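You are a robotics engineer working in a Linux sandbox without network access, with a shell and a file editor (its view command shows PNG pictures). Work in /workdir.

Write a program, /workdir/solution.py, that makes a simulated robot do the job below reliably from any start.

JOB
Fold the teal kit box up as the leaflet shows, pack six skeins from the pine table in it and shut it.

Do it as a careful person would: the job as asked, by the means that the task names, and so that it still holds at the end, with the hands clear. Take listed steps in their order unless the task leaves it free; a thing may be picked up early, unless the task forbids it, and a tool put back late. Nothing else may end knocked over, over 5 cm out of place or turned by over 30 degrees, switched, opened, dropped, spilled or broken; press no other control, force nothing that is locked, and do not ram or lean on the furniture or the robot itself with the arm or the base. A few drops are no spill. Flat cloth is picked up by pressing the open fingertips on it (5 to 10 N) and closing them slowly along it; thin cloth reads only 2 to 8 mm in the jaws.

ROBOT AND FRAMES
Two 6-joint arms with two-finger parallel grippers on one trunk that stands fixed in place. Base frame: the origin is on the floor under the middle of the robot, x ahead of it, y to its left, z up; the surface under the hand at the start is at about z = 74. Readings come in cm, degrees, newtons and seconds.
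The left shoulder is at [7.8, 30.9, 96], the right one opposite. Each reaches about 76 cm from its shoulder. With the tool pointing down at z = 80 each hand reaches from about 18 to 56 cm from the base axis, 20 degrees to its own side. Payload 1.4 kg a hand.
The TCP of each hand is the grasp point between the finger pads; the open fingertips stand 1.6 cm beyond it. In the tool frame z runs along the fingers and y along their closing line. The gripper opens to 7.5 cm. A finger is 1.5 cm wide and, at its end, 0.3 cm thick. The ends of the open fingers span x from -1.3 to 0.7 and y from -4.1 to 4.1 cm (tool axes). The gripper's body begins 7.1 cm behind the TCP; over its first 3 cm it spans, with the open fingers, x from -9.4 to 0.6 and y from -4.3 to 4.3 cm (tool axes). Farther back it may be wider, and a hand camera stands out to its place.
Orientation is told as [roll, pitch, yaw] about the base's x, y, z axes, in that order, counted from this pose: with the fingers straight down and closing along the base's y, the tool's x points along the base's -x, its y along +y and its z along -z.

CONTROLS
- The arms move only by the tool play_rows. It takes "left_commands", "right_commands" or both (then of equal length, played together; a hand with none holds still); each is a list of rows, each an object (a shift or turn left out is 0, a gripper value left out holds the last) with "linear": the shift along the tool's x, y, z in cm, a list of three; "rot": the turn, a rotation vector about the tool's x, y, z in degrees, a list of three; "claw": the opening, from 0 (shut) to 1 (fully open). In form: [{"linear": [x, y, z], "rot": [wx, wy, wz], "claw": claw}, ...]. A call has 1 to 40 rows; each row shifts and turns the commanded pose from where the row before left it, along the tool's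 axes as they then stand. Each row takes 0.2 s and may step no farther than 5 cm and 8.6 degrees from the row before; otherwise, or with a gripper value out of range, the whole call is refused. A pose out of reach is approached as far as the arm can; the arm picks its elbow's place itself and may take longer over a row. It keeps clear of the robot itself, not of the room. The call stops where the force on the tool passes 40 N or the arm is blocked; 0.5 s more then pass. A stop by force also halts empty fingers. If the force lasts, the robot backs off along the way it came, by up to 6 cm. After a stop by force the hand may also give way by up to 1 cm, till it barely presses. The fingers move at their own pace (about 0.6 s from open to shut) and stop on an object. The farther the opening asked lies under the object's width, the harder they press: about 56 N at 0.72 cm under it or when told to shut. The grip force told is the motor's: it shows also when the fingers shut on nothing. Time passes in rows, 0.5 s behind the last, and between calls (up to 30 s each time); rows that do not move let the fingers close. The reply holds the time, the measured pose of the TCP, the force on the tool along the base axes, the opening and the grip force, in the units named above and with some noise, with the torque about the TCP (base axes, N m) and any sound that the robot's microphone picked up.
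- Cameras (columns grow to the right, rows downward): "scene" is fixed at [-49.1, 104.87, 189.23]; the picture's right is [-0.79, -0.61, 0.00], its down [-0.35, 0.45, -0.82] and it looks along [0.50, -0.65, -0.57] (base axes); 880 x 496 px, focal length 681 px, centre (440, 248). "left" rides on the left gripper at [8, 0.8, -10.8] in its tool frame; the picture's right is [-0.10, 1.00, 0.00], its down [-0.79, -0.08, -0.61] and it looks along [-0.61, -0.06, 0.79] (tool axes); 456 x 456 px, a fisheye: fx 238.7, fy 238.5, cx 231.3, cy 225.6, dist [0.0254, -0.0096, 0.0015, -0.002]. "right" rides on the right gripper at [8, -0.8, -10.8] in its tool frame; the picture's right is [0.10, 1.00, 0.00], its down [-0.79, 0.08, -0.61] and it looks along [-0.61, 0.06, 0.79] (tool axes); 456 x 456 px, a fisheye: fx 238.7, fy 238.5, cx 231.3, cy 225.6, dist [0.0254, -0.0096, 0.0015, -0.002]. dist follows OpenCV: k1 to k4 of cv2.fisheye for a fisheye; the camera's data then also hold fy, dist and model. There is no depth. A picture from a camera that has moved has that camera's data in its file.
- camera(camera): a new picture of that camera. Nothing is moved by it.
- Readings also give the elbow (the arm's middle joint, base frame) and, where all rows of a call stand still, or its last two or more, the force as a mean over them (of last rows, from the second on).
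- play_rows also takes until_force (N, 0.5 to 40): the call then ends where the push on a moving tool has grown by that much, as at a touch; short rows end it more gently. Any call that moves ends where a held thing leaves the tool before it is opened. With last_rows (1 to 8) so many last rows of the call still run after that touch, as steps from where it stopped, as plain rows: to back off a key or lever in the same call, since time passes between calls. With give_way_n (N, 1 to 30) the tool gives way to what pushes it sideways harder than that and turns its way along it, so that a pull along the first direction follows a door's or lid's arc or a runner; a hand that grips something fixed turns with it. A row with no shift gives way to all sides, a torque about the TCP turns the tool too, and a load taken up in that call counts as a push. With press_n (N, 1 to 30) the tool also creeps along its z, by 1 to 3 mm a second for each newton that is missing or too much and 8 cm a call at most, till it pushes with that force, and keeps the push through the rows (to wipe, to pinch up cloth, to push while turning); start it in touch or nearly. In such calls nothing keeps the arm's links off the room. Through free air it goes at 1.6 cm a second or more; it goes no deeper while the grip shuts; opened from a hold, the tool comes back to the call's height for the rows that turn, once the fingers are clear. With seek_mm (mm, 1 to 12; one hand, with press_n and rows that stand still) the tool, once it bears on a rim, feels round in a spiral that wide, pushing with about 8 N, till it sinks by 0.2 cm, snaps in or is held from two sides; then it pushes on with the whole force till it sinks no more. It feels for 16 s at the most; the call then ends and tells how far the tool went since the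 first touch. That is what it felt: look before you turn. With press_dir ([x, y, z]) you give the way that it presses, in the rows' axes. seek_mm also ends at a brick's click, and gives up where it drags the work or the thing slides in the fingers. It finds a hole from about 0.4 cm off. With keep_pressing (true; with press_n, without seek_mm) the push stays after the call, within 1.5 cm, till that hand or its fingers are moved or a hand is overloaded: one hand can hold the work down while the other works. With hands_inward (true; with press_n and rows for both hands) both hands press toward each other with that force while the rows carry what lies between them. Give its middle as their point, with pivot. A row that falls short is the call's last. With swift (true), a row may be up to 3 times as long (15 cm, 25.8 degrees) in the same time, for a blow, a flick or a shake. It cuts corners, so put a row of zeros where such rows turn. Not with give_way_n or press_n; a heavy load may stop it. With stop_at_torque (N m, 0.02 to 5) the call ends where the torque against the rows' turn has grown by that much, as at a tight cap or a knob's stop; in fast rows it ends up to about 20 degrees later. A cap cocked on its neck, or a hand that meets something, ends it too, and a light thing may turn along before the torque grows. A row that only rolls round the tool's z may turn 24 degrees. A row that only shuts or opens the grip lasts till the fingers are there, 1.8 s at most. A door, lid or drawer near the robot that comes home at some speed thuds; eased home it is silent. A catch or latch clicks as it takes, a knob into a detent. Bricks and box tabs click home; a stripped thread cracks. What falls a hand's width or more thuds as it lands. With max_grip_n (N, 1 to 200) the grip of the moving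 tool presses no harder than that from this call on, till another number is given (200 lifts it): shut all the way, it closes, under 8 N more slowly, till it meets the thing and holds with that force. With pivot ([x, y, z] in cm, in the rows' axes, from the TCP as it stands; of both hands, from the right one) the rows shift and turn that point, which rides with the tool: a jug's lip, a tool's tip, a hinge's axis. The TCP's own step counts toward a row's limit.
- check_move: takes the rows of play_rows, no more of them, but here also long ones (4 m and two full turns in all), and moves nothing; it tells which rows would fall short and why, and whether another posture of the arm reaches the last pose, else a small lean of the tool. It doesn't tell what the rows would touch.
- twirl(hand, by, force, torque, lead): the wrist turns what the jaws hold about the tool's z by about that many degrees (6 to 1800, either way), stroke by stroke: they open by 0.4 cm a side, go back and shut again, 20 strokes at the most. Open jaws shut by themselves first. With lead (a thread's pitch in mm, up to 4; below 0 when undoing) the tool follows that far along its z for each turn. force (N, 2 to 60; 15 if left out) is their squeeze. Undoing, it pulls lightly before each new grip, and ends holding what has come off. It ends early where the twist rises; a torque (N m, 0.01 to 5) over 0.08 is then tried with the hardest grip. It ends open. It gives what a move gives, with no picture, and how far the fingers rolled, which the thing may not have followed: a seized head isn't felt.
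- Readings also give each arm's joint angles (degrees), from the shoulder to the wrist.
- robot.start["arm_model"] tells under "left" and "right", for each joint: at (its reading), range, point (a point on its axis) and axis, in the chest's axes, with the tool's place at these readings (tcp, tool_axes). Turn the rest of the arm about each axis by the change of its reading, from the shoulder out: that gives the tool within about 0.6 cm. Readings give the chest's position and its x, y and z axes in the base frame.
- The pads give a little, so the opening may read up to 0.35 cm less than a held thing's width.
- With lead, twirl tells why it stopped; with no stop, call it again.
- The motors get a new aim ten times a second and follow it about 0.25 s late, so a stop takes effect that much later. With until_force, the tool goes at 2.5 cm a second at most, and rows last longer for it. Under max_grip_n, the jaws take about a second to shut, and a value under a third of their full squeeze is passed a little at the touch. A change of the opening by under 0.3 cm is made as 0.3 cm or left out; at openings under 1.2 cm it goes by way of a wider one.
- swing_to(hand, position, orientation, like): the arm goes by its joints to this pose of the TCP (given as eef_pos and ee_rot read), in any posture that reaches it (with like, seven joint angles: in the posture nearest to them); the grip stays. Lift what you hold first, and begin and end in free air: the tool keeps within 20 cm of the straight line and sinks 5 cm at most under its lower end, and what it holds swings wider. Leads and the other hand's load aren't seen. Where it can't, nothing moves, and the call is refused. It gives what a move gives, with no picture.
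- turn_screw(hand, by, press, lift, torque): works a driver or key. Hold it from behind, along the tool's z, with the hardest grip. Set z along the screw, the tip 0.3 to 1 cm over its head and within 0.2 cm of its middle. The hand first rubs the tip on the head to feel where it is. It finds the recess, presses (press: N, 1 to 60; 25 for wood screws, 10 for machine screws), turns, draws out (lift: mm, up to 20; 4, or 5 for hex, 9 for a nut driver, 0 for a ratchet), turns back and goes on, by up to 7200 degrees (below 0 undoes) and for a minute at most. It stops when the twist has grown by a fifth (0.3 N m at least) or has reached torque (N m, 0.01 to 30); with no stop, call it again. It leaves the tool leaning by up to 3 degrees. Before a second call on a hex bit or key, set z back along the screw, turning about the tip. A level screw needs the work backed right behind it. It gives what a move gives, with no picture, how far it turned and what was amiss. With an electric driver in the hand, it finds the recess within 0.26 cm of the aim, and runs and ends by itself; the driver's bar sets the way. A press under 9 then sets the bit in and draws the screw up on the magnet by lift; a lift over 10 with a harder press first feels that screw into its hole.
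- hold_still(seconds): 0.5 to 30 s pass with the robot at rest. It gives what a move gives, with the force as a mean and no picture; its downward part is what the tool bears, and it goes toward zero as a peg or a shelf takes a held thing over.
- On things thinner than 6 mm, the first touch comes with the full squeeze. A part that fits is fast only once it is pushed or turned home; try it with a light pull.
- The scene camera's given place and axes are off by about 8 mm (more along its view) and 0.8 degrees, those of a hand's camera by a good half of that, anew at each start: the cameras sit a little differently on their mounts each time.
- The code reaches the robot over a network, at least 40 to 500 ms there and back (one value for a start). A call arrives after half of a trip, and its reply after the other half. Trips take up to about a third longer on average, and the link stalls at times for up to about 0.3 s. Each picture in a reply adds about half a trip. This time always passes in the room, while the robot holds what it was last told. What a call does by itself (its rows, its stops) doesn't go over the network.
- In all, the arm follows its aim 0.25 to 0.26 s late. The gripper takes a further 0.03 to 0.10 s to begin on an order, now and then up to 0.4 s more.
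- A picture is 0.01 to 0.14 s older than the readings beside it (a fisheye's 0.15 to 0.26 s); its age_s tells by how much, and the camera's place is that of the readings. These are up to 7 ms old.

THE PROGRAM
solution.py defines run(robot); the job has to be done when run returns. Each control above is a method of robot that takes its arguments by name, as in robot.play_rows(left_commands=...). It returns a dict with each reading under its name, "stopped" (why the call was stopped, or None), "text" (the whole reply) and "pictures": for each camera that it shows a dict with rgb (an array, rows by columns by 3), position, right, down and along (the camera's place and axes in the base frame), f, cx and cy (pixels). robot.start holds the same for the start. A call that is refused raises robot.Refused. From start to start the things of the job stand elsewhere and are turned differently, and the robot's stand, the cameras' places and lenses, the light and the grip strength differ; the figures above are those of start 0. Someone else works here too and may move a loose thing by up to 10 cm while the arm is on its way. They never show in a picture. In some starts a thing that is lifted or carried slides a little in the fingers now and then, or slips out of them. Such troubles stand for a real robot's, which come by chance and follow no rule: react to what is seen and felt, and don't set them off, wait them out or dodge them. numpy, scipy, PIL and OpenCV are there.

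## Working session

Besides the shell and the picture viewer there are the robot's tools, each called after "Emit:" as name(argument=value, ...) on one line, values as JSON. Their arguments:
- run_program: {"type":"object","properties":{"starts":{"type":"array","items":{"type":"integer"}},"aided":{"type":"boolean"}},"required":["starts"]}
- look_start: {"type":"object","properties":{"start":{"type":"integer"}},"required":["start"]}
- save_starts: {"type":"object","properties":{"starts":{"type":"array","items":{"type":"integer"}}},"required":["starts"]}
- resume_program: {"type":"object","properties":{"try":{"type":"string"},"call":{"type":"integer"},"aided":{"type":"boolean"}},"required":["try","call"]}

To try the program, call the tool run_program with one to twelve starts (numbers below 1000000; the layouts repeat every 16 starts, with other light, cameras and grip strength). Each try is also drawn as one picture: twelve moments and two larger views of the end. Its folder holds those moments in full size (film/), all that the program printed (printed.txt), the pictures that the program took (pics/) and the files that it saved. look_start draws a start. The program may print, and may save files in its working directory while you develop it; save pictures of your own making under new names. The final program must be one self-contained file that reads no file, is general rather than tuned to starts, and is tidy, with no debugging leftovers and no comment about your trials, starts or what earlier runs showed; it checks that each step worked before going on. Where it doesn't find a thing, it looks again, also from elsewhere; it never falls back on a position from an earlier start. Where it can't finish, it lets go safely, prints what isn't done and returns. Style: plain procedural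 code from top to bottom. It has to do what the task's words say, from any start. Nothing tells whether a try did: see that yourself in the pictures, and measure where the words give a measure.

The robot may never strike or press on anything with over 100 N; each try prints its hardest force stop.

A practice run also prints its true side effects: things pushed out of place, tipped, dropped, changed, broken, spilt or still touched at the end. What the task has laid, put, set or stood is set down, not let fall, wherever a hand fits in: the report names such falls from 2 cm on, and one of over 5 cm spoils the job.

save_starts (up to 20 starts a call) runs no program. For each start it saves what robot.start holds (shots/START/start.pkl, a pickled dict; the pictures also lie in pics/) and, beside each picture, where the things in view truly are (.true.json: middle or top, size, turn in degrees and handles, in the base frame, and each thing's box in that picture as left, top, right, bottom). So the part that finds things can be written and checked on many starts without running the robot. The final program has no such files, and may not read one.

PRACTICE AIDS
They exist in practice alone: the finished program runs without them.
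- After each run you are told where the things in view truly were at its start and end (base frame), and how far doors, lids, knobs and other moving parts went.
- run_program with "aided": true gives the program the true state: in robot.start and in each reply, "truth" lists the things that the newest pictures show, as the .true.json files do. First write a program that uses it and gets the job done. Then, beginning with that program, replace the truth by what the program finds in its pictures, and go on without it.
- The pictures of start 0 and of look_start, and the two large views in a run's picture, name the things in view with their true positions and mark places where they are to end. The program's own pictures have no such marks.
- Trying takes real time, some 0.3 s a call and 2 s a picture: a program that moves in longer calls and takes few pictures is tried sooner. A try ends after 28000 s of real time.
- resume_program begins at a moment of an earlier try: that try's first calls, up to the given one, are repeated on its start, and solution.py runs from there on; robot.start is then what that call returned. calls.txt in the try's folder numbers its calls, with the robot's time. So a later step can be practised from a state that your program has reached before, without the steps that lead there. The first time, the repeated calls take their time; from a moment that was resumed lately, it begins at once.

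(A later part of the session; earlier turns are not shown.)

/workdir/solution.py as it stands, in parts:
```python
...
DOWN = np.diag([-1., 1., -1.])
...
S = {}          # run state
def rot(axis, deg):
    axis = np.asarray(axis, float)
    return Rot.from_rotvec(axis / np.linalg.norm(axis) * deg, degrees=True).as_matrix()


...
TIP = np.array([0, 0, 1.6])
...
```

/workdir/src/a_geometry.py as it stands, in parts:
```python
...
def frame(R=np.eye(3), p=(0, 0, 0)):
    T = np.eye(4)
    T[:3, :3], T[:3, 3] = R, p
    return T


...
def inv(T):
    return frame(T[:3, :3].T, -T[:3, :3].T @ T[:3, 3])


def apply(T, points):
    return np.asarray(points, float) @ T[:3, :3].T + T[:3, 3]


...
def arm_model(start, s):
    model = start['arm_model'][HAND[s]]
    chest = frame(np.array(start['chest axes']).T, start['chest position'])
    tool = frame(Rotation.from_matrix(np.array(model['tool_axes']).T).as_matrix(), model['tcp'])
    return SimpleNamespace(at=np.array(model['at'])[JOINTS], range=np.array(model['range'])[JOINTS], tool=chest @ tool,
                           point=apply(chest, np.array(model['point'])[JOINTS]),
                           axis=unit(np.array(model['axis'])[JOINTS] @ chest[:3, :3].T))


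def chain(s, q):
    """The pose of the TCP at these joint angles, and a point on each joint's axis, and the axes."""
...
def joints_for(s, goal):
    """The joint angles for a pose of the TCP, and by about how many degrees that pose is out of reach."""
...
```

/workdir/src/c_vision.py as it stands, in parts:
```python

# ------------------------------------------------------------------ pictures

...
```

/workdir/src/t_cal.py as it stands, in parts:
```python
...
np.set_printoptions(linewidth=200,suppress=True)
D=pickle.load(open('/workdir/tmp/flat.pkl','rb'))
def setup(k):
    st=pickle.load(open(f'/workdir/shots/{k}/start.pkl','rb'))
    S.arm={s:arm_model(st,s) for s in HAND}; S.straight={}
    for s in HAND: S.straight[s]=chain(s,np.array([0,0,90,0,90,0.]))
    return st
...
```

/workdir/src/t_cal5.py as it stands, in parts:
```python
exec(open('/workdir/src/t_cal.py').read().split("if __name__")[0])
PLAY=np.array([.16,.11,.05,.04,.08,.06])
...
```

View /workdir/tmp/v.png

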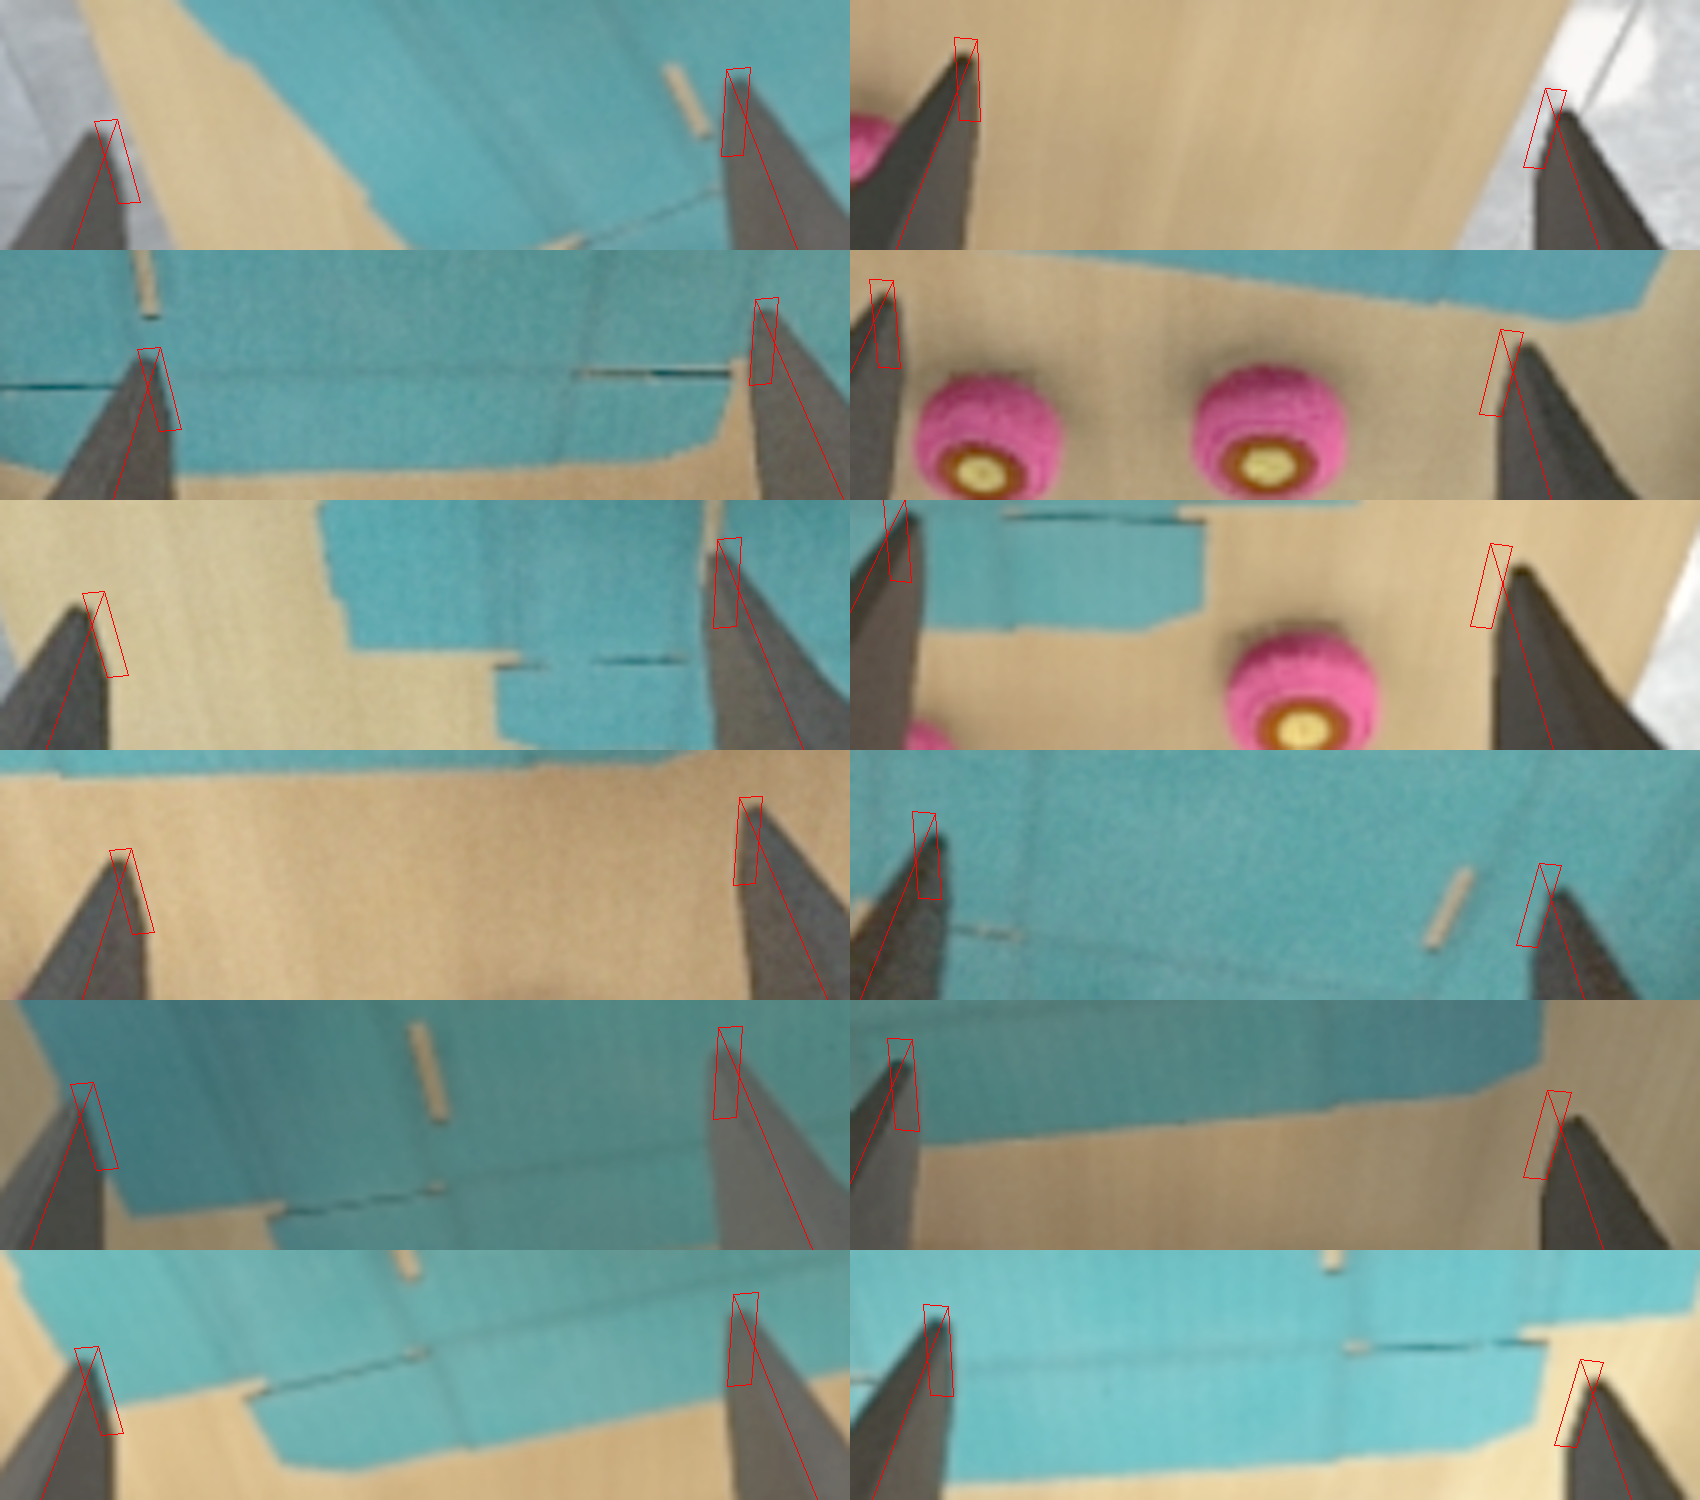

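```bash
cd /workdir; ls shots/0/pics; python3 - <<'E'
import json,glob,numpy as np
names=set()
for k in range(16):
    T={}
    for f in sorted(glob.glob(f'shots/{k}/pics/*.true.json')):
        d=json.load(open(f)); d=d if isinstance(d,list) else d.get('things',d)
        for t in d:
            names.add(t['name']); T[(t['name'],tuple(t.get('centre',t.get('top',[]))))]=t
    b=[t for t in T.values() if t['name']=='teal kit box'][0]
    print(k,'box',b['centre'][:2],b['yaw']+90,'sk',sorted([tuple(t['centre'][:2]) for t in T.values() if t['name']=='skein'],key=lambda p:p[1]))
    print('    ',[(t['name'],t.get('centre',t.get('top')),t.get('size'),t.get('yaw')) for t in T.values() if 'box' not in t['name'] and t['name']!='skein' and ('table' in t['name'] or 'leaf' in t['name'])])
print(names)
E
```

```text
000_left.json
000_left.png
000_left.true.json
000_right.json
000_right.png
000_right.true.json
000_scene.json
000_scene.png
000_scene.true.json
0 box [45.6, -8.0] 23.0 sk [(42.3, -30.1), (35.0, -28.5), (52.6, -27.5), (53.2, 16.0), (67.1, 16.0), (45.0, 17.9)]
     [('leaf pair', [37.5, 42.2, 79.5], [7.2, 2.3, 8.3], 0.0), ('leaf pair', [37.5, 47.4, 79.5], [7.2, 2.3, 8.3], 0.0), ('leaf pair', [37.5, 37.0, 79.5], [7.2, 2.3, 8.3], 0.0), ('leaf pair', [37.5, 52.6, 79.5], [7.2, 2.3, 8.3], 0.0), ('leaf stand', [37.5, 42.2, 75.5], [25.5, 5.0, 3.0], -90.0), ('leaf pair', [37.5, 31.8, 79.5], [7.2, 2.3, 8.3], 0.0)]
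1 box [37.3, -3.4] 9.0 sk [(36.9, -27.2), (44.2, -25.5), (52.0, -22.5), (36.5, 20.0), (45.1, 20.4), (57.9, 20.7)]
     [('leaf pair', [32.5, 47.2, 79.5], [7.2, 2.3, 8.3], 0.0), ('leaf pair', [32.5, 42.0, 79.5], [7.2, 2.3, 8.3], 0.0), ('leaf pair', [32.5, 52.4, 79.5], [7.2, 2.3, 8.3], 0.0), ('leaf pair', [32.5, 36.8, 79.5], [7.2, 2.3, 8.3], 0.0), ('leaf stand', [32.5, 47.2, 75.5], [25.5, 5.0, 3.0], -90.0), ('leaf pair', [32.5, 57.6, 79.5], [7.2, 2.3, 8.3], 0.0)]
2 box [32.5, -4.9] -7.0 sk [(27.2, -29.0), (36.8, -28.5), (47.7, -28.4), (62.3, 9.3), (32.3, 14.8), (41.2, 15.8)]
     []
3 box [39.6, -1.9] -20.0 sk [(50.9, -26.3), (40.6, -24.9), (29.2, -20.4), (69.5, 10.7), (28.3, 20.6), (48.2, 21.3)]
     [('leaf pair', [32.5, 52.4, 79.5], [7.2, 2.3, 8.3], 0.0), ('leaf pair', [32.5, 47.2, 79.5], [7.2, 2.3, 8.3], 0.0), ('leaf pair', [32.5, 57.6, 79.5], [7.2, 2.3, 8.3], 0.0), ('leaf pair', [32.5, 42.0, 79.5], [7.2, 2.3, 8.3], 0.0), ('leaf stand', [32.5, 47.2, 75.5], [25.5, 5.0, 3.0], -90.0), ('leaf pair', [32.5, 36.8, 79.5], [7.2, 2.3, 8.3], 0.0)]
4 box [41.4, -5.2] -28.0 sk [(47.4, -33.9), (56.2, -31.9), (39.4, -27.3), (64.7, 3.4), (61.7, 10.8), (45.4, 17.5)]
     []
5 box [47.1, -2.3] 2.0 sk [(28.9, -29.2), (38.3, -24.4), (52.2, -22.7), (30.9, 13.0), (44.4, 17.7), (53.7, 18.0)]
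     [('leaf pair', [32.5, 42.2, 79.5], [7.2, 2.3, 8.3], 0.0), ('leaf pair', [32.5, 47.4, 79.5], [7.2, 2.3, 8.3], 0.0), ('leaf pair', [32.5, 37.0, 79.5], [7.2, 2.3, 8.3], 0.0), ('leaf pair', [32.5, 52.6, 79.5], [7.2, 2.3, 8.3], 0.0), ('leaf stand', [32.5, 42.2, 75.5], [25.5, 5.0, 3.0], -90.0), ('leaf pair', [32.5, 31.8, 79.5], [7.2, 2.3, 8.3], 0.0)]
6 box [32.4, -3.8] -6.0 sk [(47.1, -33.2), (39.5, -28.5), (31.6, -27.8), (61.5, 10.8), (29.8, 15.1), (42.7, 17.7)]
     []
7 box [38.8, 3.0] 2.0 sk [(47.4, -24.0), (23.3, -20.6), (30.8, -19.7), (30.4, 23.2), (39.3, 24.1), (47.6, 26.2)]
     []
8 box [36.8, -2.6] 5.0 sk [(35.5, -32.7), (27.8, -30.8), (46.3, -30.7), (44.5, 14.6), (35.1, 17.0), (54.0, 17.4)]
     [('leaf pair', [27.5, 42.2, 79.5], [7.2, 2.3, 8.3], 0.0), ('leaf pair', [27.5, 47.4, 79.5], [7.2, 2.3, 8.3], 0.0), ('leaf pair', [27.5, 37.0, 79.5], [7.2, 2.3, 8.3], 0.0), ('leaf pair', [27.5, 52.6, 79.5], [7.2, 2.3, 8.3], 0.0), ('leaf stand', [27.5, 42.2, 75.5], [25.5, 5.0, 3.0], -90.0), ('leaf pair', [27.5, 31.8, 79.5], [7.2, 2.3, 8.3], 0.0)]
9 box [46.7, -0.7] 0.0 sk [(49.8, -30.9), (41.5, -27.6), (35.9, -21.1), (54.9, 18.9), (46.6, 21.4), (64.6, 22.0)]
     [('leaf pair', [37.5, 52.4, 79.5], [7.2, 2.3, 8.3], 0.0), ('leaf pair', [37.5, 47.2, 79.5], [7.2, 2.3, 8.3], 0.0), ('leaf pair', [37.5, 57.6, 79.5], [7.2, 2.3, 8.3], 0.0), ('leaf pair', [37.5, 42.0, 79.5], [7.2, 2.3, 8.3], 0.0), ('leaf stand', [37.5, 47.2, 75.5], [25.5, 5.0, 3.0], -90.0), ('leaf pair', [37.5, 36.8, 79.5], [7.2, 2.3, 8.3], 0.0)]
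10 box [31.9, 6.9] -5.0 sk [(44.7, -22.2), (36.8, -20.1), (21.8, -16.5), (55.2, 25.4), (44.9, 26.3), (36.7, 27.1)]
     [('leaf pair', [27.5, 41.8, 79.5], [7.2, 2.3, 8.3], 0.0)]
11 box [37.2, 6.8] -1.0 sk [(27.3, -16.4), (48.7, -16.3), (38.5, -15.7), (50.5, 26.7), (30.5, 31.8), (39.3, 32.1)]
     []
12 box [43.7, -4.8] 8.0 sk [(49.5, -33.5), (38.5, -29.1), (27.2, -27.0), (61.2, 16.5), (48.4, 17.5), (37.1, 18.2)]
     [('leaf pair', [32.5, 47.4, 79.5], [7.2, 2.3, 8.3], 0.0), ('leaf pair', [32.5, 52.6, 79.5], [7.2, 2.3, 8.3], 0.0), ('leaf pair', [32.5, 42.2, 79.5], [7.2, 2.3, 8.3], 0.0), ('leaf pair', [32.5, 37.0, 79.5], [7.2, 2.3, 8.3], 0.0), ('leaf stand', [32.5, 42.2, 75.5], [25.5, 5.0, 3.0], -90.0), ('leaf pair', [32.5, 31.8, 79.5], [7.2, 2.3, 8.3], 0.0)]
13 box [39.3, -2.9] 9.0 sk [(38.9, -27.1), (47.5, -26.8), (27.8, -26.4), (44.5, 20.1), (27.9, 20.9), (54.0, 23.6)]
     []
14 box [37.6, -0.9] 9.0 sk [(39.2, -24.3), (30.0, -23.0), (47.1, -21.5), (29.1, 19.1), (53.0, 19.8), (40.4, 20.4)]
     []
15 box [43.9, 3.3] 10.0 sk [(49.0, -23.9), (38.5, -22.6), (29.4, -16.7), (34.8, 25.8), (55.5, 25.9), (44.5, 26.0)]
     []
{'teal kit box inside', 'turtle tail', 'teal kit box right front ear', 'teal kit box left side', 'leaf pair', 'teal kit box right lid wing', 'leaf stand', 'teal kit box left back ear', 'skein', 'teal kit box front wall', 'teal kit box inner wall', 'teal kit box left front ear', 'teal kit box right side', 'white planter', 'short flipper', 'teal kit box right back ear', 'teal kit box', 'long flipper', 'teal kit box wall top', 'teal kit box left lid wing', 'teal kit box back wall'}
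```

```bash
cd /workdir; cat > src/t_map.py <<'E'
exec(open('/workdir/src/t_cal.py').read().split("D=pickle")[0])
ims=[]
xs=np.arange(90,5,-.25); ys=np.arange(45,-60,-.25)
G=np.stack([*np.meshgrid(xs,ys,indexing='ij'),np.full((len(xs),len(ys)),74.)],-1)
for k in range(16):
    st=pickle.load(open(f'/workdir/shots/{k}/start.pkl','rb')); p=st['pictures']['scene']
    C=frame(np.array([p['right'],p['down'],p['along']]).T,p['position']); P=apply(inv(C),G); uv=(P[...,:2]/P[...,2:]*p['f']+[p['cx'],p['cy']]).astype(np.float32)
    im=cv2.remap(p['rgb'],uv[...,0],uv[...,1],cv2.INTER_LINEAR)
    for y in (25,0,-25): cv2.line(im,(int((45-y)*4),0),(int((45-y)*4),400),(255,255,255),1)
    for x in (25,50): cv2.line(im,(0,int((90-x)*4)),(500,int((90-x)*4)),(255,255,255),1)
    cv2.putText(im,str(k),(3,18),0,.7,(255,255,0),2); ims.append(im)
cv2.imwrite('/workdir/tmp/v.png',np.vstack([np.hstack(ims[i:i+4]) for i in range(0,16,4)])[:,:,::-1])
E
python3 src/t_map.py
```

```text
(no output)
```

View /workdir/tmp/v.png

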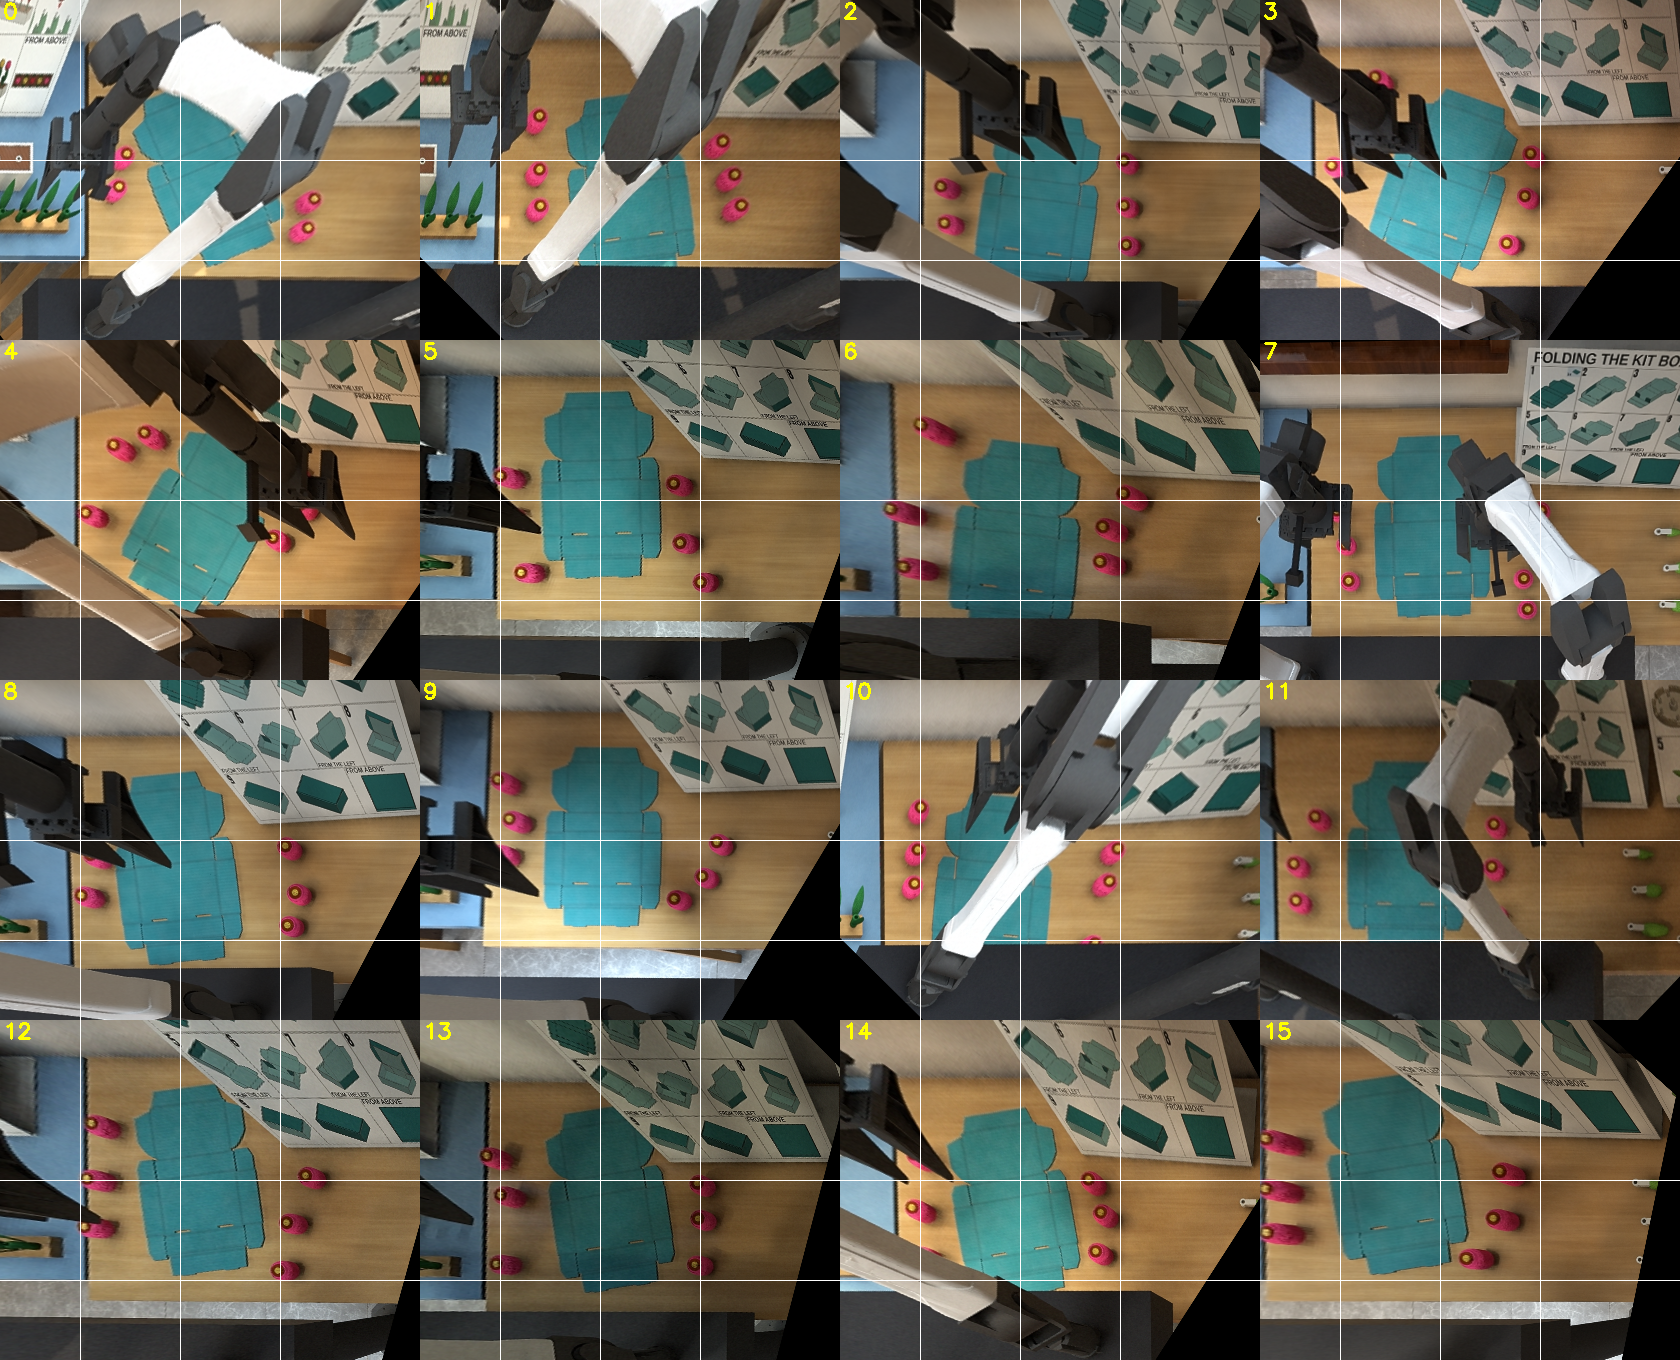

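```bash
cd /workdir; cat dev/e9.py dev/e10.py | head -60; cat > /tmp/r.py <<'E'
exec(open('/workdir/src/t_cal.py').read().split("if __name__")[0])
setup(0)
for lean in (0,10,20,25,30,35,40):
    ok=[]
    for r in np.arange(10,80,.5):
        T=frame(rot(-Y*lean)@DOWN,[7.8+r,30.9,75.3])@inv(TIP); q,e=joints_for(1,T)
        if e<.01 and q[2]>12: ok.append(r)
    print(lean,ok[0],ok[-1])
q=np.array([-30,20,100,50,70,40.]); T=chain(1,q)[0]; print(joints_for(1,T), (inv(T)@chain(1,joints_for(1,T)[0])[0]).round(4)); print(S.arm[1].range)
E
python3 /tmp/r.py; grep -h "def run" -A12 runs/04[1-7]_start7/solution.py 2>/dev/null | head -80; ls runs/047_start7
```

```text
def run(robot):
    begin(robot); rebox()
    unhold(-1); park(-1); go(1, mat(1, [-4, 14, 20], -90, 20, 0, 4)); rebox(); grab_front(1, 7.8, 36, (32, 0, 0))
    go(-1, mat(-1, [4, 20, 18], -90, 30, 30, 7.5))
    raise_lid(-1, 44); twist_wing(-1, 110); let_wing(-1, 110); go(-1, mat(-1, [8, 16, 22], -90, 20, 60, 4)); rebox(); mark('wing60')
    nip_wing(-1, 44, 1.7); rebox(); mark('wingR')
    twist_flap(-1, 135, way=-180); rebox(); mark('flap')
    nip_flap(-1); mark('nipped')

def close_lid(s, b0=46, y=1):
    H = [HAND[s]]
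    def k(D, u, f=0):
        b = min(D, 90); F = panel_frames(dict(back=b, lid=D - b))['lid']
        p = apply(F, [24.4 - u, y, -.3])
        return mat(s, p, -90, 25, np.interp(D, [60, 120], [0, 70]), 0, 0, f * np.array([-sind(D), 0, cosd(D)]))
    t = lambda x, z: turned(mat(s, [x, y, z], -90, 30, 0, 0, 0), [0, 1, 0], -5, [x, 0, z])
    x, z = 6.9 + 17.5 * cosd(b0) + 1.5, 17.5 * sind(b0)
    go(s, [t(x + 1, z + 5), t(x + 1, z + 5), t(x + 1, z - 1.8)])
    go(s, [k(b0 + 6, 2.2), k(70, 2), k(90, 2)], speed=10); say(90, H)
    for D in (105, 120, 135, 145, 152, 158):
        go(s, k(D, 2, 1), speed=6); say(D, H)
    shot('scene'); shot(HAND[-s]); mark('ajar')
    w = lambda d, gap: mat(-s, [-6.5, 7.8 + d * sind(36), 2.7 + d * cosd(36)], -90, 36, 0, gap)
    go(-s, [w(0, 0), w(0, 1.8), w(0, 1.8), w(5, 1.8), mat(-s, [-4, 22, 8], -90, 40, 0, 4)], speed=8); say('let go', H)
    for D, f in ((165, 2), (172, 2), (180, 3), (180, 8)):
        go(s, k(D, 2, f), speed=4); say(D, H); shot(HAND[-s])
    wait(6); say('down', H)
    go(s, k(170, 2), speed=3); say('up', H)
    go(s, mat(s, [-3, y, 16], -90, 25, 70), speed=5); say('up', H); wait(5); say('rest', H); shot(HAND[-s]); shot(H[0])

def run(robot):
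    begin(robot); rebox()
    close_lid(-1); mark('closed')
0 10.0 47.0
10 10.0 51.5
20 12.0 56.0
25 14.5 58.0
30 17.0 60.5
35 19.5 62.5
40 22.0 64.5
(array([-29.97524824,  20.00495778,  99.99357516,  50.0130319 ,  70.0096498 ,  39.99873984]), np.float64(0.0)) [[ 1.     -0.0004  0.0002  0.0121]
 [ 0.0004  1.      0.0003 -0.0054]
 [-0.0002 -0.0003  1.      0.0051]
 [ 0.      0.      0.      1.    ]]
[[-148.  173.]
 [ -88.  118.]
 [   2.  175.]
 [ -88.   88.]
 [   2.  178.]
 [-118.  118.]]
def run(robot):
    begin(robot); rebox()
    unhold(1); park(1)
    grab_front(-1, to=(36.5, 0, 0)); back_ear(1); unhold(-1); park(-1); rebox()
    grab_front(1); back_ear(-1); unhold(1); park(-1); rebox(); shot('right'); mark('bears')
--
def run(robot):
    begin(robot); rebox()
    tip_back(1, (31, 0, 0)); rebox(); park(1); mark('tipped2')
    grab_front(-1, to=(33, 0, 0)); raise_lid(1); mark('raised')
    twist_wing(1, 105); mark('twisted')
--
def run(robot):
    begin(robot); rebox()
    grab_front(-1, to=(32, 0, 0)); raise_lid(1, 24); mark('raised')
    twist_wing(1, 105); mark('twisted')
--
def run(robot):
    begin(robot); rebox()
    let_wing(1); shot('left'); say('rest', ['left'])
    nip_wing(1, S['ang'].get('back', 48) if not S.get('dry') else 48); mark('wingL')
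--
def run(robot):
    begin(robot); rebox()
    let_wing(1); go(1, mat(1, [8, 16, 22], -90, 20, 60, 4)); unhold(-1); rebox(); grab_front(-1, 7.8, 36); mark('wing60')
    nip_wing(1); mark('wingL')
--
def run(robot):
    begin(robot); rebox()
    unhold(-1); park(-1); go(1, mat(1, [-4, 14, 20], -90, 20, 0, 4)); rebox(); grab_front(1, 7.8, 36, (32, 0, 0))
    go(-1, mat(-1, [4, 20, 18], -90, 30, 30, 7.5))
    raise_lid(-1, 44); twist_wing(-1, 110); let_wing(-1, 110); go(-1, mat(-1, [8, 16, 22], -90, 20, 60, 4))
    nip_wing(-1, 44, 1.7); mark('wingR')
    twist_flap(-1); mark('flap')
--
def run(robot):
    begin(robot); rebox()
    unhold(-1); park(-1); go(1, mat(1, [-4, 14, 20], -90, 20, 0, 4)); rebox(); grab_front(1, 7.8, 36, (32, 0, 0))
    go(-1, mat(-1, [4, 20, 18], -90, 30, 30, 7.5))
    raise_lid(-1, 44); twist_wing(-1, 110); let_wing(-1, 110); go(-1, mat(-1, [8, 16, 22], -90, 20, 60, 4)); rebox(); mark('wing60')
    nip_wing(-1, 44, 1.7); rebox(); mark('wingR')
    twist_flap(-1, 135, way=-180); rebox(); mark('flap')
    nip_flap(-1); mark('nipped')
calls.txt
film
film.png
log.txt
pics
printed.txt
shots.pkl
solution.py
state_flap.pkl
state_nipped.pkl
state_wing60.pkl
state_wingR.pkl
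```

```bash
cd /workdir; grep -h -E "STOPPED|TEXT" runs/*/log.txt | cut -c1-260 | sed -E 's/[0-9]+(\.[0-9]+)?/N/g' | sort | uniq -c | sort -rn | head -20; cat runs/034_start7/log.txt | cut -c1-200 | head -70
```

```text
     24 STOPPED None
     23 TEXT ['stops so far: N, the hardest at N N']
     22 TEXT ['right hand out of reach, approached as far as the arm can: row N (row N: the arm would meet the other arm; short by N cm and N degrees)']
      3 STOPPED stopped in row N (right hand): the held thing left the tool; the commanded pose is now the measured one
      3 STOPPED stopped in row N (left hand): the held thing left the tool; the commanded pose is now the measured one
      2 TEXT ['left hand out of reach, approached as far as the arm can: row N (row N: the arm would meet the other arm; short by N cm and N degrees)']
      2 STOPPED stopped in row N (right hand): the force on the tool passed its limit at N N (the readings are from after the stop); the commanded pose is now the measured one
      1 TEXT ['stops so far: N, the hardest at N N', 'stopped in row N (right hand): the force on the tool passed its limit at N N (the readings are from after the stop); the commanded pose is now the measured one']
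      1 TEXT ['right hand out of reach, approached as far as the arm can: row N (row N: joint N at its end (N is at the shoulder); short by N cm and N degrees)']
      1 TEXT ['heard: click, click']
      1 TEXT ["right hand out of reach, approached as far as the arm can: row N (row N: the arm would meet the robot's body; short by N cm and N degrees)"]
      1 TEXT ["left hand out of reach, approached as far as the arm can: row N (row N: the arm would meet the robot's body; short by N cm and N degrees)"]
      1 TEXT ["left hand out of reach, approached as far as the arm can: row N (row N: the arm can't take that pose from this posture; short by N cm and N degrees)"]
4 edge r 0.04 -13.97 -0.38 F-0.0 8.9 -2.4 o7.5 box 38.8 3.0 74.1 2.0 0 | 
5 lift r 0.15 -13.65 1.32 F-0.2 10.0 2.5 o7.5 box 38.8 3.0 74.1 2.0 0 | sideR=20
6 rest r 0.18 -15.47 0.12 F0.2 0.3 -0.3 o7.5 box 38.8 3.0 74.1 2.0 0 | sideR=6
7 under r 0.01 -13.71 -0.34 F-0.2 5.6 -2.9 o7.5 box 38.8 3.0 74.1 2.0 0 | sideR=9
8 135 r 0.13 -7.10 2.33 F-0.4 2.3 -1.7 o7.5 box 38.8 3.0 74.1 2.0 0 | sideR=134
9 top r 0.09 -6.74 1.72 F0.9 7.8 -15.1 o7.5 box 38.8 3.0 74.1 2.0 0 | bearR=-16 fearR=-16 sideR=143
10 top r 0.09 -6.45 1.32 F0.7 6.3 -13.3 o7.5 box 38.8 3.0 74.1 2.0 0 | bearR=-47 fearR=-47 sideR=152
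11 free r 0.10 -12.97 8.65 F-0.2 -0.4 1.6 o7.5 box 38.8 3.0 74.1 2.0 0 | bearR=-21 sideR=88
17 edge l 0.00 13.87 -0.36 F0.1 -8.8 -2.1 o7.5 box 38.8 3.0 74.1 2.0 0 | bearR=-21 fearR=-21 sideR=88
18 lift l 0.06 13.44 1.72 F-0.1 -9.5 3.0 o7.5 box 38.8 3.0 74.1 2.0 0 | bearR=-21 fearR=-21 sideL=24 sideR=88
19 rest l -0.29 15.58 -0.06 F0.3 0.1 0.7 o7.5 box 38.8 3.0 74.1 2.0 0 | bearR=-21 fearR=-21 sideL=5 sideR=88
20 under l -0.15 13.57 -0.19 F-0.1 -6.0 -4.5 o7.5 box 38.8 3.0 74.1 2.0 0 | bearR=-21 fearR=-21 sideL=11 sideR=88
21 135 l -0.08 7.18 2.43 F0.5 -3.2 -2.1 o7.5 box 38.8 3.0 74.1 2.0 0 | bearR=-21 fearR=-21 sideL=134 sideR=88
22 top l -0.12 6.82 1.81 F0.7 -8.0 -14.9 o7.4 box 38.8 3.0 74.1 2.0 0 | bearL=-15 bearR=-21 fearL=-15 fearR=-21 sideL=143 sideR=88
23 top l -0.12 6.55 1.44 F0.5 -6.3 -12.8 o7.5 box 38.8 2.9 74.1 2.0 0 | bearL=-47 bearR=-21 fearL=-47 fearR=-21 sideL=152 sideR=88
24 free l -0.14 13.04 8.94 F-0.0 0.4 1.3 o7.5 box 38.8 2.9 74.1 2.0 0 | bearR=-21 fearL=-21 fearR=-21 sideL=88 sideR=88
MARK sides call 26 time 58.5
29 down l -10.32 14.13 2.58 F0.2 -0.1 -0.6 o7.5 box 38.8 3.0 74.1 2.0 0 | bearR=-21 fearL=-21 sideL=88 sideR=88
31 pinch l -8.92 7.61 2.58 F0.3 -0.0 -1.1 o0.2 box 38.8 3.0 74.1 2.0 0 | bearR=-21 fearL=40 sideL=91 sideR=88
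33 top l -4.03 8.21 2.44 F0.4 -0.2 -0.7 o0.2 box 38.8 3.0 74.1 2.0 0 | bearL=-21 bearR=-21 fearL=149 sideL=91 sideR=88
35 free l -6.57 6.66 7.91 F-0.1 -0.3 1.4 o3.0 box 38.8 3.0 74.1 2.0 0 | bearR=-21 fearL=88 sideL=88 sideR=88
40 down r -10.38 -14.12 2.49 F0.1 0.0 -0.3 o7.5 box 38.8 3.0 74.1 2.0 0 | bearL=-21 fearL=88 fearR=-21 sideL=88 sideR=88
42 pinch r -8.55 -7.95 2.66 F-0.7 0.7 0.1 o0.2 box 38.7 3.0 74.1 1.0 0 | bearL=-21 fearL=87 fearR=40 sideL=88 sideR=90
44 top r -4.85 -8.75 2.45 F0.9 1.0 -0.8 o0.2 box 38.9 2.9 74.2 2.0 0 | bearL=-21 fearL=87 fearR=148 sideL=88 sideR=91
46 free r -6.42 -6.80 8.02 F-0.5 0.5 0.3 o3.0 box 39.0 2.8 74.1 2.0 0 | bearL=-21 fearL=87 fearR=87 sideL=88 sideR=88
MARK ears call 49 time 125.4
51 pinch l 0.63 9.98 1.92 F0.4 0.0 0.9 o0.2 box 38.9 3.0 74.2 2.0 0 | bearL=-21 fearL=87 fearR=87 sideL=90
52 15.0 l -0.05 9.93 3.71 F0.3 0.0 -5.3 o0.2 box 38.5 3.1 75.8 2.0 14 | back=-1 bearL=-21 fearL=87 fearR=87 front=14 sideL=90
53 30.0 l -1.22 9.93 5.47 F0.6 0.1 -7.5 o0.2 box 37.8 3.0 77.4 2.0 29 | back=-1 bearL=-21 bearR=-21 fearL=87 front=28 sideL=89
54 45.0 l -2.93 9.81 6.93 F1.3 -0.1 -7.3 o0.2 box 36.7 3.0 78.9 2.0 44 | back=-1 bearL=-21 bearR=-21 fearL=87 front=44 sideL=90 sideR=88
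55 top l -2.93 9.81 6.93 F1.3 -0.1 -7.3 o0.2 box 36.7 3.0 78.9 2.0 44 | back=-1 bearL=-21 bearR=-21 fearL=87 front=44 sideL=90 sideR=88
58 back l 0.71 9.88 1.97 F0.7 0.3 2.1 o0.2 box 38.8 2.8 74.2 1.0 0 | bearL=-21 fearL=87 front=22 sideL=90
60 free l 0.83 9.96 7.94 F0.7 0.1 2.2 o4.0 box 38.8 2.8 74.2 1.0 0 | bearL=-21 fearL=87 front=22 sideL=88
MARK tipped call 61 time 144.4
```

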